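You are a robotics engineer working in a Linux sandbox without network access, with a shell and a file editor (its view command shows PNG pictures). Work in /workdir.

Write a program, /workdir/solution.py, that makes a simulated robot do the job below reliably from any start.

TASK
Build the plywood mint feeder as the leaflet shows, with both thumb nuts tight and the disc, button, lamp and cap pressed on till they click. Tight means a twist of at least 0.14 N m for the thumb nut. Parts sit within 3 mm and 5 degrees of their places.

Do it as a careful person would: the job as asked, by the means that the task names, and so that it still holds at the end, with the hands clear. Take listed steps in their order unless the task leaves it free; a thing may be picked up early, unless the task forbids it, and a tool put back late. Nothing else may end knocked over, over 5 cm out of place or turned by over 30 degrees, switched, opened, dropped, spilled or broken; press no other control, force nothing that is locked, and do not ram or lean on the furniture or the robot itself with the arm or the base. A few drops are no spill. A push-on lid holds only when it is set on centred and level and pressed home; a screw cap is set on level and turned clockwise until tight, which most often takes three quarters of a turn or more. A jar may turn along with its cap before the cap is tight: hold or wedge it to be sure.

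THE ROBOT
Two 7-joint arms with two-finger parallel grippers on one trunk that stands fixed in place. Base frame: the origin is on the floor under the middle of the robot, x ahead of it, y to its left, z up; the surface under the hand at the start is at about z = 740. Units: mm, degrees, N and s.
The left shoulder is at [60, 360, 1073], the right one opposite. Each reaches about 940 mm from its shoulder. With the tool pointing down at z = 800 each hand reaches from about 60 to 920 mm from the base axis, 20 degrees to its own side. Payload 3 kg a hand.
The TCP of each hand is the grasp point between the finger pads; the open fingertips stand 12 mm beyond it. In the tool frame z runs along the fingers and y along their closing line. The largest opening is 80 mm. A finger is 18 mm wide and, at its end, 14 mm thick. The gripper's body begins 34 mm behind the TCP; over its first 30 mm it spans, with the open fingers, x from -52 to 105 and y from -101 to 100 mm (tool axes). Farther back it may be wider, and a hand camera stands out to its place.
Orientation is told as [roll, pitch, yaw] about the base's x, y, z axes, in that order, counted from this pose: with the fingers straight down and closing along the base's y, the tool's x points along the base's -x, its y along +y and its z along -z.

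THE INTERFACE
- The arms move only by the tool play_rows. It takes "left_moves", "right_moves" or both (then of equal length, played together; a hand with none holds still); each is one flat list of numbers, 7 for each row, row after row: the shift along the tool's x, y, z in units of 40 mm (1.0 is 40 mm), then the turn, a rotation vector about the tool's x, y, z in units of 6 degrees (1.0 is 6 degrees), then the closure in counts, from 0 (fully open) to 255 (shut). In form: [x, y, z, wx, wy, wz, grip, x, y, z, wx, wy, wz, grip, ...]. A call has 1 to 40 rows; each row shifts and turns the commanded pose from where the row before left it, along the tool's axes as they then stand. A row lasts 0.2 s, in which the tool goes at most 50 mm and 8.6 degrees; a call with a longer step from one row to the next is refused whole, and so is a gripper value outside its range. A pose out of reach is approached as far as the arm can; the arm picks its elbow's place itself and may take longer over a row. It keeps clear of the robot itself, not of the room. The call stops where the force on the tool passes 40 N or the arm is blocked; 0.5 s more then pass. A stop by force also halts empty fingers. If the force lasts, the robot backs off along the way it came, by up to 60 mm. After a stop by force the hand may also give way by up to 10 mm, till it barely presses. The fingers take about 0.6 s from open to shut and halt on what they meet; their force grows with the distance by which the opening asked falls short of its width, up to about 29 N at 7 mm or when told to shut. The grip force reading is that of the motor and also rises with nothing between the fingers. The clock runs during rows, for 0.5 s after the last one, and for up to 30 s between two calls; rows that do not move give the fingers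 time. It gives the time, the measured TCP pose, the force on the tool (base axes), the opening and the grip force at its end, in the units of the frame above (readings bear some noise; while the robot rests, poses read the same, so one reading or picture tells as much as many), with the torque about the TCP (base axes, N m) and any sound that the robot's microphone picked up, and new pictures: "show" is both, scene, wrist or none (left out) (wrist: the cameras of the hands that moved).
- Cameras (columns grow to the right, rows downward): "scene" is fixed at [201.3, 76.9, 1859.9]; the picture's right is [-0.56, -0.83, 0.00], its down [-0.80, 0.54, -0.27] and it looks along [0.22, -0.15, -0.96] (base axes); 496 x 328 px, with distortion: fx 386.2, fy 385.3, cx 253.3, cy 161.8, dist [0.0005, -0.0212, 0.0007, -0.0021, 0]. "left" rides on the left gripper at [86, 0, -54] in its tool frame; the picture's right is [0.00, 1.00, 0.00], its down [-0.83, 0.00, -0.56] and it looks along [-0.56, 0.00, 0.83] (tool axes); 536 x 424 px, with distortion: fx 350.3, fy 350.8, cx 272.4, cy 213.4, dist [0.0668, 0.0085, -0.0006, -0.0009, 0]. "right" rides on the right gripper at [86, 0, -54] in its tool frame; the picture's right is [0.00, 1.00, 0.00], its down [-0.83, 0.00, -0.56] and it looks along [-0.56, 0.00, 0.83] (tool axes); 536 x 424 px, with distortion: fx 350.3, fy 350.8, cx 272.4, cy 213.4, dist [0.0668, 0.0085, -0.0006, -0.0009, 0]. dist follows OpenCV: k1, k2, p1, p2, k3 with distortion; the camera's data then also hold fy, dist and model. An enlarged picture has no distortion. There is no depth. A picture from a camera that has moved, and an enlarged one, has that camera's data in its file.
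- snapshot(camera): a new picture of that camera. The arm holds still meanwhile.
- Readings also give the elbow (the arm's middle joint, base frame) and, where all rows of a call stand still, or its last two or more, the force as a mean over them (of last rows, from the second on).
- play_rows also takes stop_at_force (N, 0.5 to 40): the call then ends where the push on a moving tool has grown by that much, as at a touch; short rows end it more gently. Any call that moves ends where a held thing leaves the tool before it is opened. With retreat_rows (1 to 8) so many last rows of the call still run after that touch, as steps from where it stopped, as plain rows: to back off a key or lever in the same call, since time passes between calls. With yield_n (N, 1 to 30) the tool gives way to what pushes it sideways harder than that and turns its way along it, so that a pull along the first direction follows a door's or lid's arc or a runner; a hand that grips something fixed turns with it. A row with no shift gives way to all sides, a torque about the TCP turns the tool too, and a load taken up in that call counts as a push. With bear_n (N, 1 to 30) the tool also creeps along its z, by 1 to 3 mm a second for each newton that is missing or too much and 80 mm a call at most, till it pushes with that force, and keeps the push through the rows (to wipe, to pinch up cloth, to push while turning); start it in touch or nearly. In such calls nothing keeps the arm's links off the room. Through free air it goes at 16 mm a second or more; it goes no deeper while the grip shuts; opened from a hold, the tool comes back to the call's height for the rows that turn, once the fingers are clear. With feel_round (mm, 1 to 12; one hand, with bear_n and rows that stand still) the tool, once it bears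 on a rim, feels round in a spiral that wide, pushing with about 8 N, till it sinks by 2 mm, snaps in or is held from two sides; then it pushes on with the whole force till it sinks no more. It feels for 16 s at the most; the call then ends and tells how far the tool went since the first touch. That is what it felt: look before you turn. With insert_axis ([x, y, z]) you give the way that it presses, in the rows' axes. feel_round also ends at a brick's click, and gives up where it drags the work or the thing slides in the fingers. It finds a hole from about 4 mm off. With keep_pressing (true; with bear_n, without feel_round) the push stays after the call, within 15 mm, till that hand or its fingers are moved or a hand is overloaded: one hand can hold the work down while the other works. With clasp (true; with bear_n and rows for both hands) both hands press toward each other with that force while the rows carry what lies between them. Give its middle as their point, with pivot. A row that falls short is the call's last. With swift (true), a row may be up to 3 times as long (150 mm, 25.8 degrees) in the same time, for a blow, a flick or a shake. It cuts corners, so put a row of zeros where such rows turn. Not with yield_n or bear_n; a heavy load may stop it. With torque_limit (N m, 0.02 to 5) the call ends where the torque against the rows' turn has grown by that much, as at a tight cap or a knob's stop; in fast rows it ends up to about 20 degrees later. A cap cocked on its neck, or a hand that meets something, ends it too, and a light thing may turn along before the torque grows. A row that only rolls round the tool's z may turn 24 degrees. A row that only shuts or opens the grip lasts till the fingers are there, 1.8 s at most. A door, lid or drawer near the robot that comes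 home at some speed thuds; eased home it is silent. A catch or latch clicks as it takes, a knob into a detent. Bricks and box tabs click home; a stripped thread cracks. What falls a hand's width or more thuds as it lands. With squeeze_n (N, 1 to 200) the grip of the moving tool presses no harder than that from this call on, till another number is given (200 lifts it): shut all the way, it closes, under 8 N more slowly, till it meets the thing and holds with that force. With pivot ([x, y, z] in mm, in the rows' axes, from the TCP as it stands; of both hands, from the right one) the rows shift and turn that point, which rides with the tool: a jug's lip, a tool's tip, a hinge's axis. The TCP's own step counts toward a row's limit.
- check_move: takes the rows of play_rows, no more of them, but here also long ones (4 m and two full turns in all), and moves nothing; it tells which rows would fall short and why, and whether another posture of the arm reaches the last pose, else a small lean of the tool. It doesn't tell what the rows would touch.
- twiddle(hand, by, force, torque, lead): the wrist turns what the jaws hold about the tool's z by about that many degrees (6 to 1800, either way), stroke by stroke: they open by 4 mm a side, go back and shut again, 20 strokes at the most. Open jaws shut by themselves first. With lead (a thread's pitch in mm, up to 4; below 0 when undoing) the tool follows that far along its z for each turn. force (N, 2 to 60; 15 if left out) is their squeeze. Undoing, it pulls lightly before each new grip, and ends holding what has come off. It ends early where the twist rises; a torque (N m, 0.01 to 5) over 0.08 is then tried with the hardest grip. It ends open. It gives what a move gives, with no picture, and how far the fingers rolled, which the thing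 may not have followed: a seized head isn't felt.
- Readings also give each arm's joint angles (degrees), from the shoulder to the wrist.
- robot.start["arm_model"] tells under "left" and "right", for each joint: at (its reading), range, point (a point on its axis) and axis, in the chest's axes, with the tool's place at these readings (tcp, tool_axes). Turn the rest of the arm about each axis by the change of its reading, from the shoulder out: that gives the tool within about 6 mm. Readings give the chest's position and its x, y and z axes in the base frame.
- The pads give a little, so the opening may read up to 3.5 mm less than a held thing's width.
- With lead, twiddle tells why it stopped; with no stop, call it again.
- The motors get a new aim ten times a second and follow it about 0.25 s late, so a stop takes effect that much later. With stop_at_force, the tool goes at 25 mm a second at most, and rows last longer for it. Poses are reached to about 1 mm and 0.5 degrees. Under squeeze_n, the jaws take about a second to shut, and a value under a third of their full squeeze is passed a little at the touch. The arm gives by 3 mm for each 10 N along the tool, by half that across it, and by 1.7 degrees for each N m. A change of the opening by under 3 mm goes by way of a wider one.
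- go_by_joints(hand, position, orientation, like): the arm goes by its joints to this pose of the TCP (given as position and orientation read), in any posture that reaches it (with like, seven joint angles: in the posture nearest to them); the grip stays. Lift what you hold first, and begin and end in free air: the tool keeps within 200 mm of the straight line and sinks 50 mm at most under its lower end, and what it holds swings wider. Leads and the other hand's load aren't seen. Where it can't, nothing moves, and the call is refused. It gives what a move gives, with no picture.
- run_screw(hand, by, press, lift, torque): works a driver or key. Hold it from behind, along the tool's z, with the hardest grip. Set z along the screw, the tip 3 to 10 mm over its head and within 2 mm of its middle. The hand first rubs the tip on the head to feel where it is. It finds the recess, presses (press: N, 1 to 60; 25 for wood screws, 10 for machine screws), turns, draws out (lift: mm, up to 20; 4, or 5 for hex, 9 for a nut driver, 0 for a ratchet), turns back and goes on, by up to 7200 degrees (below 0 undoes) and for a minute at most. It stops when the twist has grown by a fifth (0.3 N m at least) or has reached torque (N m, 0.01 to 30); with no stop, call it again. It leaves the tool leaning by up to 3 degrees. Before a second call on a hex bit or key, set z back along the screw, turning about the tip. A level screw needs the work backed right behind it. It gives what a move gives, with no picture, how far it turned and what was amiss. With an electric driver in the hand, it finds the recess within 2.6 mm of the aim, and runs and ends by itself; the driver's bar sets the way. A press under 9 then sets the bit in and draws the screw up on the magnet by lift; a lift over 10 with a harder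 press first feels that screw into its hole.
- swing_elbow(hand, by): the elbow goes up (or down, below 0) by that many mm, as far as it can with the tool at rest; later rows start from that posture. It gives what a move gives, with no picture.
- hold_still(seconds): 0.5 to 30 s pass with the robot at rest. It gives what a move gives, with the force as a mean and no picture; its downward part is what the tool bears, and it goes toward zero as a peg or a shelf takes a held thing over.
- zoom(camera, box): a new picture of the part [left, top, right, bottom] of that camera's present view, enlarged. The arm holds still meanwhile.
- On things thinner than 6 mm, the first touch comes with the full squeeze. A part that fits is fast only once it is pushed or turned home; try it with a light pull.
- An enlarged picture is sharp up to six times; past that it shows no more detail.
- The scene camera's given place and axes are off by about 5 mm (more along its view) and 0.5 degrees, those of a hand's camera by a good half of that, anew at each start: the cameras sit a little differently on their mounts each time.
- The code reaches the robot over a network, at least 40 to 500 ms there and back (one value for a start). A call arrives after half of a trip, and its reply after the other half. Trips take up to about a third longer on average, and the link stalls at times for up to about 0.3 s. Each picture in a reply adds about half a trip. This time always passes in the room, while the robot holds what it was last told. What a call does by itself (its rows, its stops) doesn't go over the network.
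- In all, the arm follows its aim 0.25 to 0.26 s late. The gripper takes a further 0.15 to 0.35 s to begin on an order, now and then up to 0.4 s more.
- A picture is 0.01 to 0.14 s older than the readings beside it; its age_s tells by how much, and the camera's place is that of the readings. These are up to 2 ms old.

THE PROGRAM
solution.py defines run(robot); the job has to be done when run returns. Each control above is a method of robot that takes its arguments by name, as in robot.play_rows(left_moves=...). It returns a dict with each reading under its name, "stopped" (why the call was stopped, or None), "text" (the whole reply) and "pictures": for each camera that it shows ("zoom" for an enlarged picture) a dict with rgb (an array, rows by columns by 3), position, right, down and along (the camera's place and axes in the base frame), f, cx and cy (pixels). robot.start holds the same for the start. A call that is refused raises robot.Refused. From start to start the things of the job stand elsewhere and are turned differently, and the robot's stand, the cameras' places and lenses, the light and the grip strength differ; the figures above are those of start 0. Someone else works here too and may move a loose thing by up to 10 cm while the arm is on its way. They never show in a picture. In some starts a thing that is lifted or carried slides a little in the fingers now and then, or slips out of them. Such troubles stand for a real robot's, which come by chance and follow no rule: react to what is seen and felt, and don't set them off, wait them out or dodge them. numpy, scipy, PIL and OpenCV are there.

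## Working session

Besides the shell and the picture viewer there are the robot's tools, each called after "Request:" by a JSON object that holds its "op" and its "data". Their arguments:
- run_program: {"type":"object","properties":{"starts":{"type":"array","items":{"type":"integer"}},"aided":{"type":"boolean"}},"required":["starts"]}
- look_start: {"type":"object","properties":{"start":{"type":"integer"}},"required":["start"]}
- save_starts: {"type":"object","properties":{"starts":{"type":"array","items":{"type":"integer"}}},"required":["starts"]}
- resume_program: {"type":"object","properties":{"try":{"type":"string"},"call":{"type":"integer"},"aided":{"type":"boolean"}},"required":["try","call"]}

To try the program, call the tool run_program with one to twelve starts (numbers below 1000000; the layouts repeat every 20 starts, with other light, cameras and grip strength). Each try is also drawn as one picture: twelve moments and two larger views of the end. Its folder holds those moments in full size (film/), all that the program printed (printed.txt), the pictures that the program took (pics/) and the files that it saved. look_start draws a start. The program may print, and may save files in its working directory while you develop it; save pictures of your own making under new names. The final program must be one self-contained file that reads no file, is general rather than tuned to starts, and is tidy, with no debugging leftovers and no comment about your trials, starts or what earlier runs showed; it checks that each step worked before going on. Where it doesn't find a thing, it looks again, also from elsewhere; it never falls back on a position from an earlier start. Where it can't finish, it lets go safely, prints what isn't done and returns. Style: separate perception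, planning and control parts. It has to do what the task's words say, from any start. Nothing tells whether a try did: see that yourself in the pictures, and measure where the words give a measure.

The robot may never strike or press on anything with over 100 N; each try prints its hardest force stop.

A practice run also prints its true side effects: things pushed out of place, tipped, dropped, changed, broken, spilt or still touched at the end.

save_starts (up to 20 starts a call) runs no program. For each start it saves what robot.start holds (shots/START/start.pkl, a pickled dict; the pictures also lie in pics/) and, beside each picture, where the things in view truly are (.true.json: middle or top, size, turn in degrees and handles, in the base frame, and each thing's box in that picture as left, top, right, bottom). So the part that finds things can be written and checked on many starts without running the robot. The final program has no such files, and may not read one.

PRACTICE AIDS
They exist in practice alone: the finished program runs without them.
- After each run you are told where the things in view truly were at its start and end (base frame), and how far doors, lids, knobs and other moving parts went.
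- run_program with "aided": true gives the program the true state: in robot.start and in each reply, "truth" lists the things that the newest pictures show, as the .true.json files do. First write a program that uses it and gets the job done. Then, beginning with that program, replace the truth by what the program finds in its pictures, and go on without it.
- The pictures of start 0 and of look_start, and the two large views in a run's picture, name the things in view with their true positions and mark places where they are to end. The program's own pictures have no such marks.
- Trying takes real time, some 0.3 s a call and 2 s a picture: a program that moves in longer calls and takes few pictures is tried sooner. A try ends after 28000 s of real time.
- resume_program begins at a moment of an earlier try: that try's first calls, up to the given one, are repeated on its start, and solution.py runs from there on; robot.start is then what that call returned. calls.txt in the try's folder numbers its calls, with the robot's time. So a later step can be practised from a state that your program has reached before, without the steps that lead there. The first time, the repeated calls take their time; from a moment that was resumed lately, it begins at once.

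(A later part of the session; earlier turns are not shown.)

```bash
cd /workdir; cat src/a_geometry.py src/b_models.py
```

```text
"""Builds the plywood mint feeder of the leaflet with a two-armed robot.

The file has five parts: geometry, models of the parts, perception, planning and control,
followed by the steps of the leaflet.  Units are mm, degrees and N.  A pose is a 4 x 4 matrix.
"""
import functools
import itertools

import cv2
import numpy as np
from scipy.optimize import least_squares
from scipy.spatial import ConvexHull, cKDTree
from scipy.spatial.transform import Rotation

# ======================================================================================
# Geometry
# ======================================================================================

inv = np.linalg.inv
norm = np.linalg.norm
UP = np.array([0.0, 0.0, 1.0])


def pose(x=0.0, y=0.0, z=0.0, yaw=0.0, pitch=0.0, roll=0.0):
    T = np.eye(4)
    T[:3, :3] = Rotation.from_euler("xyz", [roll, pitch, yaw], degrees=True).as_matrix()
    T[:3, 3] = x, y, z
    return T


def frame(origin, axes):
    T = np.eye(4)
    T[:3, :3] = Rotation.from_matrix(axes).as_matrix()
    T[:3, 3] = origin
    return T


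def twist(v):
    """The pose made of a shift and a rotation vector."""
    T = np.eye(4)
    T[:3, :3] = Rotation.from_rotvec(v[3:6], degrees=True).as_matrix()
    T[:3, 3] = v[:3]
    return T


def untwist(T):
    return np.r_[T[:3, 3], Rotation.from_matrix(T[:3, :3]).as_rotvec(degrees=True)]


def apply(T, points):
    return np.asarray(points) @ T[:3, :3].T + T[:3, 3]


def shifted(T, by):
    T = T.copy()
    T[:3, 3] += by
    return T


def unit(v):
    return v / np.maximum(norm(v, axis=-1, keepdims=True), 1e-9)


def wrap(angle, period=360.0):
    return (angle + period / 2) % period - period / 2


def yaw_of(T):
    return np.degrees(np.arctan2(T[1, 0], T[0, 0]))


def tilt_of(T):
    return np.degrees(np.arccos(np.clip(T[2, 2], -1, 1)))


def circle(diameter, x=0.0, y=0.0):
    n = int(np.clip(9 * np.sqrt(diameter / 2), 12, 64))
    a = np.arange(n) * 2 * np.pi / n
    r = diameter / 2 * (1 + (np.pi / n) ** 2 / 3)
    return np.c_[x + r * np.cos(a), y + r * np.sin(a)]


def box(length, width, x=0.0, y=0.0, corner=0.0):
    points = []
    for k, (sx, sy) in enumerate([(1, 1), (-1, 1), (-1, -1), (1, -1)]):
        for a in np.radians(90 * k + (np.arange(5) * 22.5 if corner else np.zeros(1))):
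            points.append([x + sx * (length / 2 - corner) + corner * np.cos(a),
                           y + sy * (width / 2 - corner) + corner * np.sin(a)])
    return np.array(points)


def mirrored(half):
    """The outline whose right half, from the bottom to the top, is given."""
    half = np.array(half, float)
    return np.vstack([half, half[::-1] * [-1, 1]])


class Solid:
    """A prism: an outline with holes, drawn out from low to high along z of its own frame."""

    def __init__(self, outline, low, high, face, side=None, holes=(), at=np.eye(4), exact=True):
        self.low, self.high, self.at, self.exact = low, high, at, exact
        self.face, self.side = face, side or face
        self.loops = [outline] + [hole[::-1] for hole in holes]
        self.start = np.vstack(self.loops)
        run = np.vstack([np.roll(loop, -1, 0) - loop for loop in self.loops])
        self.length = norm(run, axis=1)
        self.along = unit(run)
        self.normal = self.along[:, ::-1] * [1, -1]
        first = np.cumsum([0] + [len(loop) for loop in self.loops])
        self.before = np.concatenate([np.roll(np.arange(a, b), 1) for a, b in zip(first, first[1:])])
        self.crease = (self.along * self.along[self.before]).sum(1) < 0.8
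        self.bounds = np.array([[*outline.min(0), low], [*outline.max(0), high]])

    def cast(self, origin, rays, limit):
        """Which rays hit before their limit, how far away, on which normal, and whether on a side."""
        rays = np.where(abs(rays) < 1e-7, 1e-7, rays)
        a, b = (self.bounds[0] - origin) / rays, (self.bounds[1] - origin) / rays
        near, far = np.minimum(a, b), np.maximum(a, b)
        enter, leave = near.max(1), far.min(1)
        index = np.flatnonzero((enter < leave) & (leave > 0) & (enter < limit))
        flat = rays[index, :2].astype(np.float32)
        near, far = near[index, 2:], far[index, 2:]
        slope = flat @ np.float32(self.normal.T)
        slope[slope == 0] = 1e-9
        offset = self.start - origin[:2]
        t = np.float32((offset * self.normal).sum(1)) / slope
        s = t * (flat @ np.float32(self.along.T)) - np.float32((offset * self.along).sum(1))
        crosses = (s >= 0) & (s < self.length)
        beyond = crosses & (t > near)
        on_face = (beyond.sum(1) % 2 == 1) & (near[:, 0] > 0)
        t = np.where(beyond & (slope < 0) & (t < far) & (t > 0), t, np.inf)
        wall = t.argmin(1)
        depth = np.where(on_face, near[:, 0], t.min(1))
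        normal = np.c_[self.normal[wall] * ~on_face[:, None], -np.sign(rays[index, 2]) * on_face]
        hit = depth < limit[index]
        return index[hit], depth[hit], normal[hit], ~on_face[hit]

    def rim(self, step):
        """Evenly spaced points of the loops, and the wall on which each lies."""
        ends = np.cumsum(self.length)
        s = np.arange(step / 2, ends[-1], step) if ends[-1] > step else np.zeros(1)
        wall = np.searchsorted(ends, s)
        return self.start[wall] + self.along[wall] * (s - ends[wall] + self.length[wall])[:, None], wall

    def edges(self, eye, step):
        """Points and directions of the edges and outlines that face an eye."""
        facing = ((eye[:2] - self.start) * self.normal).sum(1) > 0
        xy, wall = self.rim(step)
        points, directions = [], []
        for z, open_to_eye in ((self.low, eye[2] < self.low), (self.high, eye[2] > self.high)):
            keep = facing[wall] | open_to_eye
            points.append(np.c_[xy, np.full(len(xy), z)][keep])
            directions.append(np.c_[self.along[wall], np.zeros(len(xy))][keep])
        upright = self.start[(facing != facing[self.before]) | (facing & self.crease)]
        for z in np.arange(self.low + step / 2, self.high - step / 4, step):
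            points.append(np.c_[upright, np.full(len(upright), z)])
            directions.append(np.tile(UP, (len(upright), 1)))
        return np.vstack(points), np.vstack(directions)

    def surface(self, step):
        """Points all over the surface, their normals, and whether they lie on a side."""
        low, high = self.bounds
        xs, ys, zs = (np.linspace(a, b, 2 * max(1, round((b - a) / step)) + 1)[1::2] for a, b in zip(low, high))
        grid = np.array(list(itertools.product(xs, ys)))
        above = np.r_[high[:2] + 1, high[2] + 1e5]
        grid = grid[self.cast(above, np.c_[grid, np.full(len(grid), high[2])] - above, np.full(len(grid), 1 + 1e-7))[0]]
        xy, wall = self.rim(step)
        points = [np.c_[grid, np.full(len(grid), z)] for z in (self.low, self.high)]
        normals = [np.tile(sign * UP, (len(grid), 1)) for sign in (-1, 1)]
        points += [np.c_[xy, np.full(len(xy), z)] for z in zs]
        normals += [np.c_[self.normal[wall], np.zeros(len(xy))]] * len(zs)
        points = np.vstack(points)
        return points, np.vstack(normals), np.arange(len(points)) >= 2 * len(grid)

    def areas(self, side):
        """The share of the surface that each point of the surface stands for."""
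        face = (self.start * self.normal).sum(1) @ self.length
        return np.where(side, self.length.sum() * (self.high - self.low) / max(side.sum(), 1), face / max((~side).sum(), 1))

    def holds(self, points):
        offset = points[:, None, :2] - self.start
        run = self.along * self.length[:, None]
        spans = (offset[..., 1] > 0) != (offset[..., 1] > run[:, 1])
        crossings = spans & (((offset * self.normal).sum(2) < 0) == (run[:, 1] > 0))
        return (crossings.sum(1) % 2 == 1) & (points[:, 2] > self.low) & (points[:, 2] < self.high)

    def cloud(self, step):
        """Points on the surface and on its rims."""
        xy = np.vstack([self.rim(step / 2)[0], self.start[self.crease]])
        return np.vstack([self.surface(step)[0]] + [np.c_[xy, np.full(len(xy), z)] for z in (self.low, self.high)])


# ======================================================================================
# Models of the parts, of the fixtures and of the hand
# ======================================================================================

# Colours of level surfaces once a picture is balanced on the table, and the share that upright ones keep.
COLOURS = {
    "table": ((68, 86, 104), 0.5),
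    "wood": ((153, 128, 88), 0.54),
    "cut": ((64, 50, 37), 0.65),
    "white": ((155, 150, 141), 0.6),
    "paper": ((148, 145, 136), 1.0),
    "clear": ((100, 108, 114), 0.82),
    "black": ((42, 43, 45), 0.5),
    "grey": ((72, 73, 75), 0.45),
    "rack": ((48, 47, 47), 0.58),
    "steel": ((143, 138, 128), 0.65),
    "brass": ((150, 122, 50), 0.5),
    "blue": ((47, 56, 97), 0.62),
    "circuit": ((38, 66, 45), 0.5),
    "red": ((133, 48, 41), 0.58),
    "green": ((48, 103, 56), 0.65),
    "orange": ((163, 93, 40), 0.55),
    "slate": ((36, 44, 52), 0.5),
    "shade": ((30, 34, 40), 0.8),
    "hand": ((25, 25, 25), 0.8),
}
MATERIAL = {name: k for k, name in enumerate(COLOURS)}
ALONG_X = frame((0, 0, 0), [[0, 0, 1], [1, 0, 0], [0, 1, 0]])
ALONG_Y = frame((0, 0, 0), [[1, 0, 0], [0, 0, -1], [0, 1, 0]])
LEAN = 27
SLOTS = [(x, y) for x in (-1, 1) for y in (-1, 1)]
PINS = [(30 * x, 13.5 * y) for x, y in SLOTS]
STUDS = [(26, -57), (26, 57)]


def ring(outer, inner, low, high, material, x=0.0, y=0.0, exact=True):
    holes = [circle(inner, x, y)] if inner else []
    return Solid(circle(outer, x, y), low, high, material, holes=holes, exact=exact)


def block(length, width, low, high, material, x=0.0, y=0.0, exact=True):
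    return Solid(box(length, width, x, y), low, high, material, exact=exact)


def plywood(outline, low, high, holes=(), at=np.eye(4)):
    return Solid(outline, low, high, "wood", "cut", holes, at)


def base_solids():
    slots = [box(6.4, 20.4, 50 * x, 36 * y) for x, y in SLOTS]
    return [plywood(box(210, 150, corner=6), 0, 7, slots),
            plywood(box(210, 150, corner=6), 7, 12, slots + [circle(53.1, -10, -36), box(27.6, 49.7, -78, 0)]),
            *[ring(6, 0, 12, 17, "brass", x, y + 34, False) for x, y in PINS],
            *[ring(2.6, 0, 17, 22, "brass", x, y + 34, False) for x, y in PINS]]


def deck_solids():
    holes = [box(6.4, 16.4, 50 * x, 32 * y) for x, y in SLOTS]
    holes += [circle(15.4, -10, 0), circle(24.5, -10, -36), circle(16.6, 73, -22), circle(16.6, 73, 22)]
    return [plywood(box(180, 144, corner=6), 0, 6, holes),
            ring(26.8, 17.7, 6, 6.3, "red", 73, -22), ring(26.8, 17.7, 6, 6.3, "green", 73, 22),
            *[ring(4.7, 0, 6, 45.2, "steel", x, y) for x, y in STUDS]]


def wall_solids():
    half = [(26, 9), (26, 0), (46, 0), (46, 9), (67, 9), (67, 86), (65, 88), (59, 88), (57.3, 86), (57.3, 73),
            (50.8, 73), (50.8, 86), (49, 88), (17, 88), (15.3, 86), (15.3, 70)]
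    return [plywood(mirrored(half), -3, 3, [circle(30, 0, 40.5)], ALONG_X),
            *[block(5, 15, 88, 94, "wood", 0, y, False) for y in (-32, 32)]]


def brace_solids():
    half = [(46.75, 0), (46.75, 15), (53.25, 15), (53.25, 0), (65, 0), (65, 30)]
    return [plywood(mirrored(half), -3, 3, at=ALONG_Y)]


def plate_solids():
    half = [(46.5, -21), (46.5, -15), (62, -15), (62, 15), (46.5, 15), (46.5, 21)]
    return [plywood(mirrored(half), 0, 6, [box(41, 21)])]


def board_solids():
    return [Solid(box(68, 46), 0, 1.6, "circuit", holes=[circle(3.2, x, y) for x, y in PINS]),
            block(15.8, 11.8, 1.6, 12, "steel", -28, 0), block(33.9, 8.5, 1.6, 5.6, "black", 10.1, -7.2),
            *[block(45.8, 2.6, 1.6, 9.8, "black", 2.2, y) for y in (-21, 21)]]


def knob_solids(colour):
    return [ring(15.1, 0, 0, 18, "black"), ring(19.1, 0, 18, 21.5, "steel")] + {
        "red": [ring(16.2, 0, 21.5, 31.2, colour)],
        "green": [ring(16.2, 0, 21.5, 27.6, colour), ring(10, 0, 27.6, 32, colour, exact=False)]}[colour]


def riser_solids(spacing, length, height):
    return [block(spacing - 8, 12, 0, 4, "grey"),
            *[block(8, length, 0, height, "grey", sign * spacing / 2) for sign in (-1, 1)],
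            *[ring(6, 0, 4, 4.5, "steel", sign * (spacing / 2 - 10), exact=False) for sign in (-1, 1)]]


SOLIDS = {
    "base": base_solids(),
    "deck": deck_solids(),
    "wall": wall_solids(),
    "brace": brace_solids(),
    "plate": plate_solids(),
    "board": board_solids(),
    "button": knob_solids("red"),
    "lamp": knob_solids("green"),
    "dish": [ring(51.8, 0, 0, 3.2, "white"), ring(51.8, 45.9, 3.2, 20.1, "white")],
    "battery": [Solid(box(26, 45, 0, 1.5), 0, 16.5, "slate"), block(26, 8.6, 16.5, 16.6, "white", 0, -16.7),
                block(20, 3, 5, 12.5, "steel", 0, -22.5, False)],
    "servo": [block(39.4, 19.6, 0, 37.6, "blue"), block(53.9, 18.9, 27, 29.1, "blue"),
              ring(12.6, 0, 37.6, 42, "blue", -10), ring(5.6, 0, 42, 52.4, "brass", -10)],
    "disc": [plywood(circle(103.9), 0, 5, [circle(23.7, 36)]), ring(21.9, 0, 5, 16.9, "white")],
    "spacer": [ring(12.9, 5.8, 0, 25, "black")],
    "bridge": [plywood(box(40, 138, corner=3), 0, 6, [circle(28.7)] + [circle(5.7, 0, y) for _, y in STUDS])],
    "nut": [ring(12, 5.7, 0, 4, "brass", exact=False), ring(19.6, 5.7, 4, 14, "brass")],
    "tube": [ring(27.9, 25, 0, 85, "clear"), ring(34.9, 27.9, 24.4, 29.2, "white")],
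    "cap": [ring(33.9, 28.5, 0, 8, "orange"), ring(33.9, 0, 8, 11.9, "orange")],
    "leaflet": [Solid(box(3, 420, 1.5), 0, 300, "paper", at=pose(z=1, pitch=LEAN)), block(190, 420, 0, 2, "paper", 95)],
    "wall rack": [Solid(box(84, 119, corner=3), 0, 12, "rack")],
    "brace rack": [Solid(box(145, 74, corner=4), 0, 12, "rack")],
    "board riser": riser_solids(36, 34, 10),
    "plate riser": riser_solids(70, 34, 16),
    "deck riser": riser_solids(70, 100, 22),
    "holder": [Solid(box(74, 124, corner=3), 0, 30, "grey",
                     holes=[box(21.5, 41.5, 0, 25), circle(17, -22, -35), circle(17, 22, -35)]),
               block(70, 120, 0, 1, "shade", exact=False), block(74, 90, 0, 5, "grey", 0, -107),
               *[ring(5, 0, 5, 13, "grey", 22 * x, -110 + 21 * y, False) for x, y in SLOTS]],
}

FURNITURE = ("leaflet", "holder", "base", "board riser")
ROUND = ("dish", "button", "lamp", "spacer", "nut", "tube", "cap")
TWO_FOLD = ("wall", "brace", "plate", "bridge", "board riser")
# The heights of the racks and risers on which the kit holds some of its parts.
STANDS = {"wall": 3, "brace": 3, "board": 10, "plate": 16, "bridge": 16, "deck": 22}
# The riser under each flat part, and how it is turned against the part.
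RISERS = {"board": ("board riser", 0), "plate": ("plate riser", 0), "bridge": ("plate riser", 90),
          "deck": ("deck riser", 0)}
# The ways in which a part can rest other than upright, as pitch and roll.
TUMBLED = {
    "dish": [(0, 180)],
    "battery": [(90, 0), (-90, 0)],
    "wall": [(90, 0)],
    "brace": [(0, 90)],
    "servo": [(0, 90), (0, -90)],
    "button": [(0, 85), (0, 180)],
    "lamp": [(0, 85)],
    "disc": [(0, 163)],
    "spacer": [(0, 90)],
    "nut": [(0, 90), (0, 180)],
    "tube": [(0, 94), (0, 180)],
    "cap": [(0, 90), (0, 180)],
}


# What stands on the table, from the large to the small, which is the order in which it is looked for.
KIT = {"leaflet": 1, "base": 1, "deck": 1, "holder": 1, "wall": 2, "disc": 1, "bridge": 1, "plate": 1, "brace": 2,
       "board": 1, "dish": 1, "cap": 1, "servo": 1, "tube": 1, "battery": 1, "nut": 2, "button": 1, "lamp": 1,
       "spacer": 2}


class Step:
    """A step of the leaflet.

    The part has its seat on the base and is located by its mate.  It goes in by the depth called entry,
    is pushed with the given forces if it has to be, and ends at rest, with a click or screwed down.
    """

    def __init__(self, kind, seat, mate, entry, end="rest", pushes=(8, 12)):
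        self.kind, self.seat, self.mate = kind, pose(*seat), mate
        self.entry, self.end, self.pushes = entry, end, pushes
        self.turns = range(0, 360, 30 if kind in ROUND else 180 if kind in TWO_FOLD else 360)


STEPS = [
    Step("dish", (-10, -36, 7), "base", 5),
    Step("battery", (-78, 0, 7), "base", 5),
    Step("board", (0, 34, 17), "base", 5),
    *[Step("wall", (x, 0, 3.5), "base", 9) for x in (50, -50)],
    *[Step("brace", (0, y, 61.5), "base", 30) for y in (54, -54)],
    Step("plate", (0, 0, 73.5), "base", 18),
    Step("servo", (0, 0, 53), "plate", 27),
    Step("deck", (0, 0, 91.7), "base", 6),
    Step("button", (73, -22, 79.8), "deck", 18, "click", (6, 8)),
    Step("lamp", (73, 22, 79.8), "deck", 18, "click", (6, 8)),
    Step("disc", (-10, 0, 98.5), "servo", 8, "click", (8, 14, 20)),
    *[Step("spacer", (x, y, 97.7), "deck", 39) for x, y in STUDS],
    Step("bridge", (26, 0, 122.5), "deck", 14),
    *[Step("nut", (x, y, 128.5), "deck", 9, "screw", (8,)) for x, y in STUDS],
    Step("tube", (26, 0, 104), "bridge", 25, pushes=(6, 8)),
    Step("cap", (26, 0, 181), "tube", 10, "click", (8, 14, 20)),
]
# How far above its seat a nut rests on the start of its thread.
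THREAD = 4.8


def rests(kind):
    return [pose(pitch=pitch, roll=roll) for pitch, roll in [(0, 0), *TUMBLED.get(kind, ())]]


class Thing:
    """A part or a fixture, and where it is believed to be."""

    clouds = {}

    def __init__(self, kind, T, solids=None):
        self.kind, self.T = kind, T
        self.solids = solids or SOLIDS[kind]
        self.radius = max(norm(abs(solid.bounds).max(0)) + norm(solid.at[:3, 3]) for solid in self.solids)

    @property
    def shape(self):
        """Points on the surface, in the thing's own frame."""
        if self.kind not in self.clouds:
            self.clouds[self.kind] = np.vstack([apply(solid.at, solid.cloud(4.0)) for solid in self.solids])
        return self.clouds[self.kind]

    @property
    def cloud(self):
        return apply(self.T, self.shape)

    @property
    def middle(self):
        cloud = self.cloud
        return (cloud.min(0) + cloud.max(0)) / 2

    @property
    def bulk(self):
        """About the area that the thing shows from any side."""
        return np.prod(np.ptp(self.shape, axis=0)) ** (2 / 3)

    @property
    def upright(self):
        return tilt_of(self.T) < 20


def hand_model(tool, width):
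    """The fingers, for what they hide from the hand's camera."""
    solids = []
    for sign in (-1, 1):
        solids.append(block(19, 15, -7, 12.5, "hand", 0, sign * (width / 2 + 7), False))
        solids.append(block(23, 28, -40, -5, "hand", 0, sign * (width / 2 + 13.5), False))
    return Thing("hand", tool, solids)
```

```bash
cd /workdir; cat src/c_perception.py
```

```text
# ======================================================================================
# Perception: pictures, edge fitting and camera calibration
# ======================================================================================

DOWN = np.diag([-1.0, 1.0, -1.0, 1.0])
MOUNT = np.array([86.0, 0.0, -54.0])
ALBEDO = np.array([colour for colour, _ in COLOURS.values()], np.float32)
UPRIGHT = np.array([share for _, share in COLOURS.values()])


def shaded(material, level):
    """The colours of surfaces whose normals point upward by so much."""
    return ALBEDO[material] * (UPRIGHT[material] + (1 - UPRIGHT[material]) * np.clip(level, 0, 1))[:, None]


def tool_pose(reply, side):
    roll, pitch, yaw = reply[side + "_orientation"]
    return pose(*reply[side + "_position"], yaw, pitch, roll) @ DOWN


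def picture_pose(picture):
    return frame(picture["position"], np.c_[picture["right"], picture["down"], picture["along"]])


class Camera:
    """A hand camera: its mount as told, and what calibration adds to it."""

    def __init__(self, start, side):
        self.lens = start["pictures"][side]
        tool = tool_pose(start, side)
        seen = inv(tool) @ picture_pose(self.lens)
        self.mount = frame(MOUNT, seen[:3, :3])
        self.offset = tool[:3, :3] @ (seen[:3, 3] - self.mount[:3, 3])
        self.error = np.zeros(6)
        self.gain = np.ones(3)


class View:
    """A picture without distortion, together with the hand that took it."""

    def __init__(self, picture, camera, width):
        self.camera, self.width = camera, width
        self.focus = np.array([picture["f"], picture.get("fy", picture["f"])])
        self.centre = np.array([picture["cx"], picture["cy"]])
        self.raw = np.float32(picture["rgb"])
        self.size = np.array(self.raw.shape[1::-1])
        if "dist" in picture:
            dist, corner = np.array(picture["dist"]), norm(self.size / 2 / self.focus)
            given = np.vstack([np.c_[np.diag(self.focus), self.centre], UP])
            self.focus = self.focus * max(1, 1 + 0.8 * dist[0] * corner ** 2 + 0.8 * dist[1] * corner ** 4)
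            wanted = np.vstack([np.c_[np.diag(self.focus), self.centre], UP])
            maps = cv2.initUndistortRectifyMap(given, dist, None, wanted, tuple(self.size), cv2.CV_32FC1)
            self.raw = cv2.remap(self.raw, *maps, cv2.INTER_CUBIC, borderMode=cv2.BORDER_REPLICATE)
        self.smooth = cv2.GaussianBlur(self.raw, (0, 0), 0.8)
        self.told = shifted(picture_pose(picture), -camera.offset)
        self.tool = self.told @ inv(camera.mount)

    @property
    def T(self):
        return self.told @ twist(self.camera.error)

    def project(self, points):
        local = apply(inv(self.T), points)
        return local[..., :2] / np.maximum(local[..., 2:], 1e-3) * self.focus + self.centre

    def rays(self, pixels):
        """Rays of unit depth."""
        return np.c_[(pixels - self.centre) / self.focus, np.ones(len(pixels))] @ self.T[:3, :3].T

    def inside(self, pixels, margin=0.0):
        return ((pixels >= margin) & (pixels <= self.size - 1 - margin)).all(-1)

    def colours(self, pixels):
        pixels = np.float32(pixels)
        return self.camera.gain * cv2.remap(self.smooth, pixels[..., 0], pixels[..., 1], cv2.INTER_LINEAR,
                                            borderMode=cv2.BORDER_REPLICATE)

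    def render(self, pixels, things):
        """Depth, material, colour and index of the thing that the models show at these pixels."""
        eye, rays = self.T[:3, 3], self.rays(pixels)
        depth = np.full(len(rays), 1e4)
        material = np.zeros(len(rays), int)
        level = np.ones(len(rays))
        owner = np.full(len(rays), -1)
        directions = unit(rays)
        for k, thing in enumerate([*things, hand_model(self.tool, self.width)]):
            to = thing.T[:3, 3] - eye
            near = np.flatnonzero(to @ to - (directions @ to) ** 2 < thing.radius ** 2)
            for solid in thing.solids if len(near) else ():
                T = thing.T @ solid.at
                index, far, normal, side = solid.cast(apply(inv(T), eye), rays[near] @ T[:3, :3], depth[near])
                index = near[index]
                depth[index], owner[index], level[index] = far, k, normal @ T[2, :3]
                material[index] = np.where(side, MATERIAL[solid.side], MATERIAL[solid.face])
        return depth, material, shaded(material, level), owner


class Edges:
    """The edges that a thing should show in a view, and how the picture responds across each."""

    STEP = 0.5

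    def __init__(self, view, thing, others, reach):
        self.view = view
        eye = view.T[:3, 3]
        scale = view.focus[0] / norm(thing.T[:3, 3] - eye)
        points, directions = [], []
        for solid in thing.solids:
            if solid.exact:
                step = max(4 / scale, thing.radius / 60)
                p, d = solid.edges(apply(inv(thing.T @ solid.at), eye), step)
                points.append(apply(solid.at, p))
                directions.append(d @ solid.at[:3, :3].T)
        points, directions = np.vstack(points), np.vstack(directions)
        world = apply(thing.T, points)
        pixels = view.project(world)
        along = view.project(apply(thing.T, points + 0.1 * directions)) - pixels
        keep = view.inside(pixels, 4) & (norm(along, axis=1) > 0.015 * scale)
        points, world, pixels, across = points[keep], world[keep], pixels[keep], unit(along[keep])[:, ::-1] * [1, -1]
        depth = apply(inv(view.T), world)[:, 2]
        sides = np.vstack([pixels + k * across for k in (-1.3, 1.3, -0.2, 0.2)])
        far, material, colour, _ = (a.reshape(4, len(pixels), *a.shape[1:])
                                    for a in view.render(sides, [thing, *others]))
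        weights, contrast = self.telling_colour(colour[0], colour[1])
        keep = ((far[2:].max(0) > depth - 0.7) & (far[2:].min(0) < depth + 0.7 + 2 / scale)
                & (material != MATERIAL["hand"]).all(0) & (contrast > 1.6))
        self.points, self.pixels, self.across = points[keep], pixels[keep], across[keep]
        self.materials = material[:2, keep].T
        self.weight = np.minimum(contrast[keep] / 6, 1)
        self.scale = view.focus[0] / depth[keep]
        self.half = int(min(reach * scale + 3, 120) / self.STEP)
        self.response = self.respond(weights[keep]) if keep.any() else np.zeros((0, 2 * self.half + 1))

    @staticmethod
    def telling_colour(first, second):
        """The mix of channels that tells two colours apart whatever the shade, and how well it does."""
        spread = 16 * np.eye(3) + sum(0.04 * c[:, :, None] * c[:, None] + 0.001 * (c ** 2)[:, :, None] * np.eye(3)
                                      for c in (first, second))
        weights = np.linalg.solve(spread, (second - first)[..., None])[..., 0]
        contrast = (weights * (second - first)).sum(1)
        return weights / np.maximum(contrast, 1e-6)[:, None], np.sqrt(contrast)

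    def respond(self, weights):
        s = np.arange(-self.half - 2, self.half + 3) * self.STEP
        line = self.pixels[:, None] + self.across[:, None] * s[:, None]
        profile = (self.view.colours(line) * weights[:, None]).sum(2)
        return (profile[:, 4:] - profile[:, :-4]) * self.view.inside(line[:, 2:-2], 1)

    def offsets(self, T):
        """How far across each edge the model moves if the thing is at T, in pixels."""
        return ((self.view.project(apply(T, self.points)) - self.pixels) * self.across).sum(1)

    def support(self, offsets, blur):
        """How well the picture shows edges at each row of offsets."""
        peaks = np.float32(np.clip(self.response / 0.3, 0, 1.5) ** 0.7)
        width = blur * np.median(self.scale) / self.STEP
        if width > 0.7:
            peaks = cv2.dilate(peaks, np.ones((1, 2 * int(width / 2) + 1)))
            peaks = cv2.GaussianBlur(peaks, (2 * int(2 * width) + 1, 1), width / 1.5)
        column = np.clip(np.rint(offsets / self.STEP).astype(int) + self.half, 0, 2 * self.half)
        return peaks[np.arange(len(peaks)), column] @ self.weight

    def nearest(self, offsets, window):
        """The offsets of the edges found within a window round those given, and how clear each is, from 0 to 1."""
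        s = (np.arange(2 * self.half + 1) - self.half) * self.STEP
        r = self.response
        peak = np.zeros(r.shape, bool)
        peak[:, 1:-1] = (r[:, 1:-1] >= r[:, :-2]) & (r[:, 1:-1] > r[:, 2:]) & (r[:, 1:-1] > 0.09)
        away = (s - offsets[:, None]) / window[:, None]
        merit = np.where(peak & (abs(away) < 1), r * (1 - 0.6 * away ** 2), 0)
        row, k = np.arange(len(r)), np.clip(merit.argmax(1), 1, len(s) - 2)
        a, b, c = r[row, k - 1], r[row, k], r[row, k + 1]
        between = np.clip(0.5 * (a - c) / np.minimum(a - 2 * b + c, -1e-6), -1, 1)
        return s[k] + self.STEP * between, np.minimum(b / 0.22, 1) * (merit.max(1) > 0)


def fit(thing, views, others, spread, about=None):
    """Moves a thing to where its edges are seen and returns the share of them that were found.

    The spread tells how far it may be off in the six directions of the frame called about.
    """
    spread = np.maximum(np.array(spread, float), 1e-3)
    about = frame(thing.T[:3, 3], np.eye(3)) if about is None else about
    local = inv(about) @ thing.T
    lever = np.r_[1, 1, 1, np.radians([thing.radius + norm(local[:3, 3])] * 3)]
    chance = np.random.default_rng(0)
    x, quality = np.zeros(6), 0.0
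    doubt = min(2.5 * norm(spread * lever), 30.0)

    def placed(v):
        return about @ twist(v) @ local

    for reach in [r for r in (doubt, doubt / 2, doubt / 5) if r > 1.2] + [1.2, 0.6]:
        thing.T = placed(x)
        sets = [e for e in (Edges(view, thing, others, reach) for view in views) if len(e.points) > 4]
        if not sets:
            return 0.0
        slopes = [np.stack([e.offsets(placed(x + 0.01 * d)) * 100 for d in np.eye(6)], 1) for e in sets]
        step = np.zeros(6)
        for share in (1, 0.4, 0.15) if reach > 0.6 else ():
            tries = step + chance.normal(size=(700, 6)) * spread * share * min(1.2, 2 * reach / doubt)
            tries[0] = step
            merit = sum(e.support(tries @ J.T, reach * share / 8) for e, J in zip(sets, slopes))
            merit = merit / sum(e.weight.sum() for e in sets) - 0.006 * (((x + tries) / spread) ** 2).sum(1)
            step = tries[merit.argmax()]
        for window in (0.6, 0.4, 0.3):
            A, b = np.diag(spread ** -2), -x / spread ** 2
            found = 0.0
            for e, J in zip(sets, slopes):
                limit = np.maximum(window * e.scale, 1.5 + window)
                seen, clear = e.nearest(J @ step, limit)
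                noise = np.maximum(0.05 * e.scale, 0.35)
                w = e.weight * clear / (noise ** 2 + (seen - J @ step) ** 2) * min(0.3, 60 / len(J))
                A, b = A + J.T @ (J * w[:, None]), b + J.T @ (seen * w)
                found += e.weight @ (clear * (abs(seen - J @ step) < np.maximum(0.3 * e.scale, 1.0)))
            step = np.linalg.solve(A, b)
        x = x + step
        quality = found / sum(e.weight.sum() for e in sets)
    thing.T = placed(x)
    return quality


def calibrate(sightings, world):
    """Finds the cameras' errors together with the poses of level things that they saw from several sides."""
    cameras = list({view.camera: 0 for _, view in sightings})
    things = list({thing: 0 for thing, _ in sightings})
    poses = [thing.T for thing in things]
    x = np.r_[np.ravel([camera.error for camera in cameras]), np.zeros(4 * len(things))]
    prior = np.r_[np.tile([4, 4, 8, 0.4, 0.4, 0.4], len(cameras)), np.tile([20, 20, 10, 20], len(things))]

    def misfit(v):
        for k, camera in enumerate(cameras):
            camera.error = v[6 * k:6 * k + 6]
        for thing, T, (dx, dy, dz, turn) in zip(things, poses, v[6 * len(cameras):].reshape(-1, 4)):
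            thing.T = shifted(T, (dx, dy, dz)) @ pose(yaw=turn)
        return np.concatenate([((e.offsets(thing.T) - seen) * e.weight * clear)[clear > 0]
                               for thing, e, seen, clear in matches] + [v / prior])

    for alone in (True, False):
        matches = []
        for thing, view in sightings:
            copy, others = Thing(thing.kind, thing.T), [other for other in world if other is not thing]
            if not alone or fit(copy, [view], others, (3, 3, 4, 0.3, 0.3, 1)) > 0.4:
                e = Edges(view, copy, others, 0.6)
                matches.append((thing, e, *e.nearest(np.zeros(len(e.points)), np.maximum(0.4 * e.scale, 1.5))))
        x = least_squares(misfit, x, loss="soft_l1", f_scale=0.3, x_scale=prior).x
    return np.median(abs(misfit(x)))
```

```bash
cd /workdir; cat src/d_search.py src/e_scene.py
```

```text
# ======================================================================================
# Perception: finding things by colour and shape
# ======================================================================================

PATTERNED = [MATERIAL["paper"], MATERIAL["shade"]]


def likeness(seen, expected, latitude=1.0):
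    """From 0 to 1, how well colours match those expected, with allowance for light and shade."""
    power = np.einsum("...i,...i", expected, expected)
    product = np.einsum("...i,...i", seen, expected)
    light = np.maximum(product / power, 0.05)
    hue = (np.einsum("...i,...i", seen, seen) - product ** 2 / power) / (4 + 0.05 * light * np.sqrt(power)) ** 2
    return 1 / (1 + (hue / (2.5 * latitude) + (np.log(light) / 0.5) ** 2) ** 2)


def balance(camera, views):
    """Sets a camera's gains so that the commonest colour, which is the table's, reads as in the models."""
    pixels = np.vstack([view.smooth[::6, ::6].reshape(-1, 3) for view in views]) + 0.1
    commonest = max(pixels[::len(pixels) // 60], key=lambda colour: likeness(pixels, colour).sum())
    typical = np.median(pixels[likeness(pixels, commonest) > 0.5], axis=0)
    camera.gain = np.float32(ALBEDO[MATERIAL["table"]] / typical)


class Table:
    """The height and the outline of the table, and the patches of it that were seen bare."""

    CELL = 5.0

    def __init__(self, views, height):
        self.height = height
        x, y = np.meshgrid(np.arange(0, 1200, self.CELL), np.arange(-1000, 1000, self.CELL), indexing="ij")
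        self.cells = np.stack([x, y, np.full(x.shape, height)], -1)
        bare = np.zeros(x.shape, bool)
        for view in views:
            pixels = view.project(self.cells)
            bare |= view.inside(pixels) & (likeness(view.colours(pixels), ALBEDO[MATERIAL["table"]]) > 0.7)
        _, labels = cv2.connectedComponents(cv2.erode(np.uint8(bare), np.ones((3, 3))))
        self.sides = ConvexHull(self.cells[labels == np.bincount(labels[labels > 0]).argmax()][:, :2]).equations
        self.space = cv2.distanceTransform(np.uint8(bare), cv2.DIST_L2, 5) * self.CELL

    def holds(self, points, margin=0.0):
        return (points[:, :2] @ self.sides[:, :2].T + self.sides[:, 2]).max(1) < -margin


class Evidence:
    """A view at half size, and how far the things known so far explain it."""

    def __init__(self, view, things, table):
        self.view = view
        self.size = (view.size + 1) // 2
        self.pixels = 2.0 * np.stack(np.meshgrid(*map(np.arange, self.size)), -1).reshape(-1, 2)
        everywhere = np.arange(len(self.pixels))
        self.depth, self.material, self.colour, owner = view.render(self.pixels, things)
        self.usable = (table.holds(self.meet(everywhere, table.height)) | (owner >= 0))
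        self.usable &= ~self.grown(self.material == MATERIAL["hand"], 7)
        self.excused = np.isin(self.material, PATTERNED)
        for thing in things:
            self.excused |= self.outline(thing) & (owner < 0) & (thing.kind in STANDS)
        seen = (view.smooth[::2, ::2] * view.camera.gain).reshape(-1, 3)
        self.seen = seen / np.float32(np.median((seen.sum(1) / self.colour.sum(1))[self.usable]) if self.usable.any() else 1)
        self.known = np.zeros(len(self.pixels), np.float32)
        self.explain(everywhere)

    def grown(self, mask, by):
        return cv2.dilate(np.uint8(mask).reshape(self.size[::-1]), np.ones((by, by))).ravel() > 0

    def meet(self, index, height):
        """Where the rays of some pixels come down to a height."""
        rays, eye = self.view.rays(self.pixels[index]), self.view.T[:3, 3]
        return eye + rays * ((height - eye[2]) / np.minimum(rays[:, 2], -0.05))[:, None]

    def outline(self, thing):
        corners = np.int32(np.clip(self.view.project(thing.cloud) / 2 + 0.5, -9999, 9999))
        return cv2.fillConvexPoly(np.zeros(self.size[::-1], np.uint8), cv2.convexHull(corners), 1).ravel() > 0

    def explain(self, index):
        """Rims, which blur, and print, and what shows through holes are not held against the models."""
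        seen, colour = self.seen[index], self.colour[index]
        beside = np.take(self.colour, index + np.outer([1, -1], [1, self.size[0]]).reshape(4, 1), 0, mode="clip")
        doubtful = (abs(beside - colour).sum(2) > 60).any(0) | self.excused[index]
        latitude = np.where(self.material[index] == MATERIAL["table"], 0.3, 1)
        shadow = likeness(seen, 0.65 * colour, latitude) * np.where(self.material[index] == MATERIAL["grey"], 0.6, 0.9)
        self.known[index] = np.max([likeness(seen, colour, latitude), shadow, 0.25 + 0.55 * doubtful], axis=0)

    def cover(self, thing):
        """The pixels that a thing would cover, with its depth, material and colour there."""
        index = np.flatnonzero(self.grown(self.outline(thing), 3))
        depth, material, colour, owner = self.view.render(self.pixels[index], [thing])
        nearer = (owner == 0) & (depth < self.depth[index]) & self.usable[index]
        return index[nearer], depth[nearer], material[nearer], colour[nearer]

    def gain(self, thing):
        """By how many pixels a thing would explain the view better, and how many it would cover."""
        index, _, _, colour = self.cover(thing)
        return np.array([(likeness(self.seen[index], colour) - self.known[index]).sum(), len(index)])

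    def add(self, thing):
        index, depth, material, colour = self.cover(thing)
        outline = self.outline(thing)
        self.excused |= outline & (thing.kind in STANDS)
        self.depth[index], self.material[index], self.colour[index] = depth, material, colour
        self.excused[index] = np.isin(material, PATTERNED)
        self.explain(np.flatnonzero(self.grown(outline, 5)))


class Figure:
    """Coloured points that stand for a kind of thing as it rests in one way, with its lowest point at height 0."""

    def __init__(self, kind, rest):
        thing = Thing(kind, rest)
        cloud = thing.cloud
        self.kind, self.bulk = kind, thing.bulk
        self.T = shifted(rest, -np.r_[(cloud.min(0) + cloud.max(0))[:2] / 2, cloud[:, 2].min()])
        self.radius = norm(np.ptp(cloud, axis=0)[:2]) / 2
        samples = []
        for solid in thing.solids:
            points, normals, side = solid.surface(max(np.sqrt(len(cloud)) / 6, 2.5))
            T = self.T @ solid.at
            material = np.where(side, MATERIAL[solid.side], MATERIAL[solid.face])
            samples.append(np.c_[apply(T, points), normals @ T[:3, :3].T, solid.areas(side), material])
        samples = np.vstack(samples)
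        outside = samples[:, :3] + 0.4 * samples[:, 3:6]
        hidden = np.any([solid.holds(apply(inv(self.T @ solid.at), outside)) for solid in thing.solids], axis=0)
        samples = np.float32(np.random.default_rng(0).permutation(samples[~hidden & (samples[:, 5] > -0.3)]))
        self.points, self.normals, self.areas = samples[:, :3], samples[:, 3:6], samples[:, 6]
        self.colours = np.float32(shaded(samples[:, 7].astype(int), self.normals[:, 2]))

    def score(self, places, evidence, count):
        """For each row of x, y, z and yaw, how much better the figure would explain the views."""
        points, normals, areas, colours = (a[:count] for a in (self.points, self.normals, self.areas, self.colours))
        turns = np.float32(Rotation.from_euler("z", places[:, 3:], degrees=True).as_matrix())
        gain, covered = np.zeros((2, len(places)))
        for e in evidence:
            view, T = e.view, np.float32(e.view.T)
            margin = -self.radius * view.focus[0] / norm(places[:, :3] - T[:3, 3], axis=1)
            rows = np.flatnonzero(view.inside(view.project(places[:, :3]), margin[:, None]))
            if not len(rows):
                continue
            to_view = turns[rows].transpose(0, 2, 1) @ T[:3, :3]
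            local = points @ to_view + np.float32(apply(inv(T), places[rows, :3]))[:, None]
            depth = np.maximum(local[..., 2], 20)
            u, v = (np.rint((local[..., k] / depth * view.focus[k] + view.centre[k]) / 2).astype(int) for k in (0, 1))
            inside = (u >= 0) & (u < e.size[0]) & (v >= 0) & (v < e.size[1])
            index = (v * e.size[0] + u) * inside
            size = np.maximum(-np.einsum("...i,...i", normals @ to_view, local), 0) * areas / depth ** 3
            size *= (inside & e.usable[index] & (depth < e.depth[index] + 3)) * view.focus[0] ** 2 / 4
            gain[rows] += (size * (likeness(e.seen[index], colours) - e.known[index])).sum(1)
            covered[rows] += size.sum(1)
        scale = self.areas.sum() / areas.sum()
        return gain * scale / np.sqrt(covered * scale + self.bulk / 8)

    def seeds(self, e, heights, chance):
        """Places that put a point of the figure on an unexplained pixel of its colour."""
        weight = self.areas * (0.3 + np.maximum(self.normals[:, 2], 0))
        index = np.flatnonzero((e.known < 0.5) & e.usable)
        index = chance.choice(index, min(20 * len(index), 20000))
        point = chance.choice(len(weight), len(index), p=weight / weight.sum())
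        match = likeness(e.seen[index], self.colours[point]) > 0.7
        index, offset = index[match], self.points[point[match]]
        z, yaw = chance.choice(heights, len(index)), chance.uniform(-180, 180, len(index))
        turned = (offset[:, 0] + 1j * offset[:, 1]) * np.exp(1j * np.radians(yaw))
        return np.c_[e.meet(index, z + offset[:, 2])[:, :2] - np.c_[turned.real, turned.imag], z, yaw]

    def search(self, evidence, heights, allowed):
        """The best few places of the figure among those allowed, as pairs of a score and a thing."""
        chance = np.random.default_rng(0)
        places = np.vstack([self.seeds(e, heights, chance) for e in evidence])
        places = chance.permutation(places[allowed(places)])[:2500]
        scores = self.score(places, evidence, 60) if len(places) else np.zeros(1)
        wander = np.array([3 + self.radius / 12, 3 + self.radius / 12, 0, 6 + 300 / self.radius])
        found = []
        while len(found) < 5 and scores.max() > (0.25 * max(score for score, _ in found) if found else 0):
            best = places[scores.argmax()]
            apart = norm(places[:, :3] - best[:3], axis=1) / (8 + self.radius / 4) + abs(wrap(places[:, 3] - best[3])) / 150
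            scores[apart < 1] = -np.inf
            for share in (1, 0.7, 0.45, 0.3, 0.15):
                tries = best + np.vstack([np.zeros(4), share * wander * chance.normal(size=(40, 4))])
                merit = self.score(tries, evidence, 250)
                best = tries[merit.argmax()]
            found.append((max(merit.max(), 0), Thing(self.kind, pose(*best) @ self.T)))
        return found


def same_pose(a, b):
    """Whether two poses of a thing are so alike that one edge fit serves for both."""
    turn = untwist(inv(a.T) @ b.T)[3:]
    if a.kind in ROUND:
        turn = np.degrees(a.T[:3, 2] - b.T[:3, 2])
    elif a.kind in TWO_FOLD:
        turn = min(turn, untwist(inv(a.T) @ b.T @ pose(yaw=180))[3:], key=norm)
    return norm(turn) < 25 and norm(a.T[:3, 3] - b.T[:3, 3]) < 4 + a.radius / 6


def floors(kind, upright, table):
    """The heights at which a thing rests on the table or on its stand."""
    if not upright or kind not in STANDS:
        return table.height + np.zeros(1)
    return table.height + np.array([0, STANDS[kind]] if kind in RISERS else [STANDS[kind]])


class Finding:
    """A pose of a thing; its merit ranks it among others, and its match, up to 1, tells how sure it is."""

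    def __init__(self, thing, score=0.0):
        self.thing = thing
        self.odds = 1.0 if thing.upright else 0.75 if thing.T[2, 2] > -0.5 else 0.45
        self.merit, self.match, self.gain = score * self.odds, 0.0, 0.0

    def refine(self, evidence, world, table):
        """Fits the thing to the edges in the views that show most of it."""
        thing = self.thing
        views = [e.view for e in sorted(evidence, key=lambda e: -(e.outline(thing) & e.usable).sum())[:3]]
        loose, turn = 1.5 + thing.radius / 50, 1.5 + 100 / thing.radius
        levels = floors(thing.kind, thing.upright, table)
        if len(levels) > 1 and len(views) > 1 and thing.T[2, 3] < levels[1] + 1:
            fit(thing, views, world, (loose, loose, 8, 0, 0, turn))
            thing.T[2, 3] = levels[abs(levels - thing.T[2, 3]).argmin()]
        quality = fit(thing, views, world, (loose, loose, 0, 0, 0, turn))
        self.gain, covered = sum(e.gain(thing) for e in evidence)
        covered += thing.bulk / 8
        self.merit = self.gain / np.sqrt(covered) * (0.1 + quality) ** 2 * self.odds
        self.match = min(quality, 2 * self.gain / covered)
        return self

    def rival(self, evidence):
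        """The likeliest pose among those that are merely turned on the spot."""
        middle = pose(*self.thing.middle)
        turned = [Thing(self.thing.kind, middle @ pose(yaw=turn) @ inv(middle) @ self.thing.T)
                  for turn in (range(15, 360, 15) if self.thing.kind == "disc" else [180])]
        return Finding(max(turned, key=lambda thing: sum(e.gain(thing)[0] for e in evidence)))


def search(kind, evidence, world, table, near, reach, height):
    """The likeliest poses of a thing that rests on the table, on its stand, on a known thing or at a given height."""
    tops = {round(thing.T[2, 3] + solid.high) for thing in world if tilt_of(thing.T) < 3
            for solid in thing.solids if solid.at[2, 2] == 1} if kind not in FURNITURE and not height else ()
    ground = cKDTree(np.vstack([np.zeros((1, 3))] + [thing.cloud for thing in world]))
    found = []
    for k, rest in enumerate(rests(kind)):
        levels = [height] if height else floors(kind, k == 0, table)

        def allowed(places):
            borne = np.isin(places[:, 2], levels) | (ground.query(places[:, :3], distance_upper_bound=4)[0] < 4)
            return borne & (norm(places[:, :2] - near[:2], axis=1) < reach) & table.holds(places)

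        figure, own = Figure(kind, rest), []
        heights = np.r_[np.repeat(levels, 1 + len(tops) // 6), list(tops)]
        for score, thing in sorted(figure.search(evidence, heights, allowed), key=lambda pair: -pair[0]):
            if not any(same_pose(thing, other.thing) for other in own):
                own.append(Finding(thing, score * 0.9 ** len(own)))
        found += own
    return sorted(found, key=lambda finding: -finding.merit)


def find(kind, evidence, world, table, near=np.zeros(2), reach=np.inf, height=None):
    """The best supported finding of a thing of this kind; one without a match if there is none."""
    found = search(kind, evidence, world, table, near, reach, height)
    if not found:
        return Finding(Thing(kind, np.eye(4)))
    short = [finding for finding in found if finding.merit >= 0.5 * found[0].merit]
    short = short[:3 if found[0].thing.radius > 50 else 6]
    best = max((finding.refine(evidence, world, table) for finding in short), key=lambda finding: finding.merit)
    if kind not in TWO_FOLD and not (kind in ROUND and abs(best.thing.T[2, 2]) > 0.9):
        best = max(best, best.rival(evidence).refine(evidence, world, table), key=lambda finding: finding.gain)
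    return best


# ======================================================================================
# Perception: what is known of the table
# ======================================================================================

SURE = 0.5
PLAUSIBLE = 0.28


class Scene:
    """The fixtures, the loose parts and the feeder as far as it is built."""

    def __init__(self, table):
        self.table = table
        self.things = []
        self.seats = {}
        self.stood = set()

    def of(self, kind):
        return [thing for thing in self.things if thing.kind == kind]

    def without(self, *things):
        return [thing for thing in self.things if thing not in things]

    def loose(self, kind=None):
        kinds = [kind] if kind else [step.kind for step in STEPS]
        return [thing for thing in self.without(*self.seats) if thing.kind in kinds]

    def fitted(self, kind):
        return next((part for part in self.seats if part.kind == kind), None)

    def missing(self):
        return [kind for kind, count in KIT.items() if len(self.of(kind)) < count]

    @property
    def reference(self):
        """The part of the feeder that shows best from above."""
        return self.fitted("deck") or self.fitted("base")

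    def goal(self, step, turn=0):
        """Where the part of a step belongs; its mate locates it once that is fitted."""
        mate = self.fitted(step.mate) or self.reference
        return mate.T @ inv(self.seats[mate]) @ step.seat @ pose(yaw=turn)

    def level(self, part, T):
        """A fitted part's pose with the height and the level that its seat gives it."""
        return pose(*T[:2, 3], self.table.height + self.seats[part][2, 3], yaw_of(T))

    def move_feeder(self, T):
        change = T @ inv(self.reference.T)
        for part in self.seats:
            part.T = change @ part.T

    def sight_feeder(self, view, least):
        """Corrects the feeder's pose, and that of each part that locates another, if it shows well enough."""
        seen = Thing(self.reference.kind, self.level(self.reference, self.reference.T))
        if fit(seen, [view], self.without(self.reference), (1.5, 1.5, 0.3, 0, 0, 1)) < least:
            return False
        self.move_feeder(seen.T)
        for kind in {step.mate for step in STEPS if not self.fitted(step.kind)} - {"base", "deck"}:
            mate = self.fitted(kind)
            seen = mate and Thing(kind, mate.T)
            if mate and fit(seen, [view], self.without(mate), (0.6, 0.6, 0, 0, 0, 0.4)) > SURE:
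                mate.T = seen.T
        return True

    def seek_feeder(self, views):
        """Finds the feeder again after it has been moved."""
        if any(self.sight_feeder(view, 0.7) for view in views):
            return True
        old, world = self.reference.T, self.without(*self.seats)
        evidence = [Evidence(view, world, self.table) for view in views]
        height = self.level(self.reference, old)[2, 3]
        found = find(self.reference.kind, evidence, world, self.table, old[:2, 3], 160, height)
        if not found.gain > 0:
            return False
        self.move_feeder(found.thing.T @ pose(yaw=180 * (abs(yaw_of(inv(old) @ found.thing.T)) > 90)))
        if any(self.sight_feeder(view, SURE) for view in views):
            return True
        self.move_feeder(old)
        return False

    def sight(self, part, view, reach):
        """Corrects a loose part's pose if it shows where it was, or within some reach of there."""
        world = self.without(part)
        evidence = [Evidence(view, world, self.table)]
        best = Finding(Thing(part.kind, part.T)).refine(evidence, world, self.table)
        if best.match < SURE:
            other = find(part.kind, evidence, world, self.table, part.middle, reach)
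            best = other if other.merit > 1.3 * best.merit else best
        if best.match > PLAUSIBLE:
            part.T = best.thing.T
        return best.match > PLAUSIBLE

    def sight_held(self, part, view, doubtful):
        """Corrects the pose of a part in the hand, which may have slid, and tells how well it shows."""
        best = 0.0
        for spread in (1, 0.4, 1, 0.5, 1.2, 1), (3, 0.5, 4, 1.5, 7, 3):
            if best < 0.8 or doubtful:
                seen = Thing(part.kind, part.T)
                quality = fit(seen, [view], self.without(part), spread, view.tool)
                if quality > best + 0.08:
                    best, part.T = quality, seen.T
        return best

    def sight_fitted(self, part, view):
        """Whether a part that has just been fitted shows within the tolerance of its place."""
        seen = Thing(part.kind, part.T)
        quality = fit(seen, [view], self.without(part), (1, 1, 1, 1, 1, 1))
        off = untwist(inv(part.T) @ seen.T)
        part.T = self.level(part, seen.T if quality > SURE else part.T)
        return quality > 0.4 and norm(off[:3]) < 3 and norm(off[3:]) < 4

    def sketch(self, views):
        """Finds the largest things roughly, as far as cameras allow that are not yet calibrated."""
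        evidence = [Evidence(view, [], self.table) for view in views]
        for kind in ("leaflet", "base", "deck"):
            found = find(kind, evidence, self.things, self.table)
            if found.gain > 0:
                self.add(found.thing, evidence)

    def take_stock(self, views, closer):
        """Checks the loose parts against new views and looks for all that is missing.

        For a doubtful finding it asks closer(point) for one more view.
        """
        before = self.loose()
        self.things = self.without(*before)
        evidence = [Evidence(view, self.things, self.table) for view in views]
        for kind, count in KIT.items():
            known = [part for part in before if part.kind == kind]
            for _ in range(count - len(self.of(kind))):
                found = Finding(known.pop()).refine(evidence, self.things, self.table) if known else None
                if not found or found.match < SURE:
                    found = find(kind, evidence, self.things, self.table)
                looked = []
                while kind not in FURNITURE and 0 < found.match < SURE and len(looked) < 3:
                    if any(norm(found.thing.middle - point) < 30 for point in looked):
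                        break
                    looked.append(found.thing.middle)
                    evidence += [Evidence(view, self.things, self.table) for view in closer(looked[-1])]
                    found = find(kind, evidence, self.things, self.table)
                if found.match > PLAUSIBLE:
                    self.add(found.thing, evidence)

    def add(self, thing, evidence):
        """Takes in a thing together with the stand that goes with it."""
        self.things.append(thing)
        if thing.kind == "base":
            self.seats[thing] = np.eye(4)
        stands = self.stands(thing, evidence)
        self.things += stands
        for e, new in itertools.product(evidence, [thing, *stands]):
            e.add(new)

    def stands(self, part, evidence):
        name, turn = RISERS.get(part.kind, (part.kind + " rack", 0))
        if part.kind not in STANDS or part.kind in self.stood:
            return []
        height = self.table.height
        raised = [other for other in self.of(part.kind) if abs(other.T[2, 3] - height - STANDS[part.kind]) < 2]
        if len(raised) < KIT[part.kind]:
            found = find(name, evidence, self.things, self.table) if name in FURNITURE else None
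            self.stood.update([part.kind] if found else [])
            return [found.thing] if found and found.match > PLAUSIBLE else []
        self.stood.add(part.kind)
        stand = Thing(name, pose(*np.mean([other.T[:2, 3] for other in raised], 0), height, yaw_of(part.T) + turn))
        if part.kind not in RISERS:
            Finding(stand).refine(evidence, self.things, self.table)
            for other in raised:
                Finding(other).refine(evidence, [stand, *self.without(other)], self.table)
        return [stand]
```

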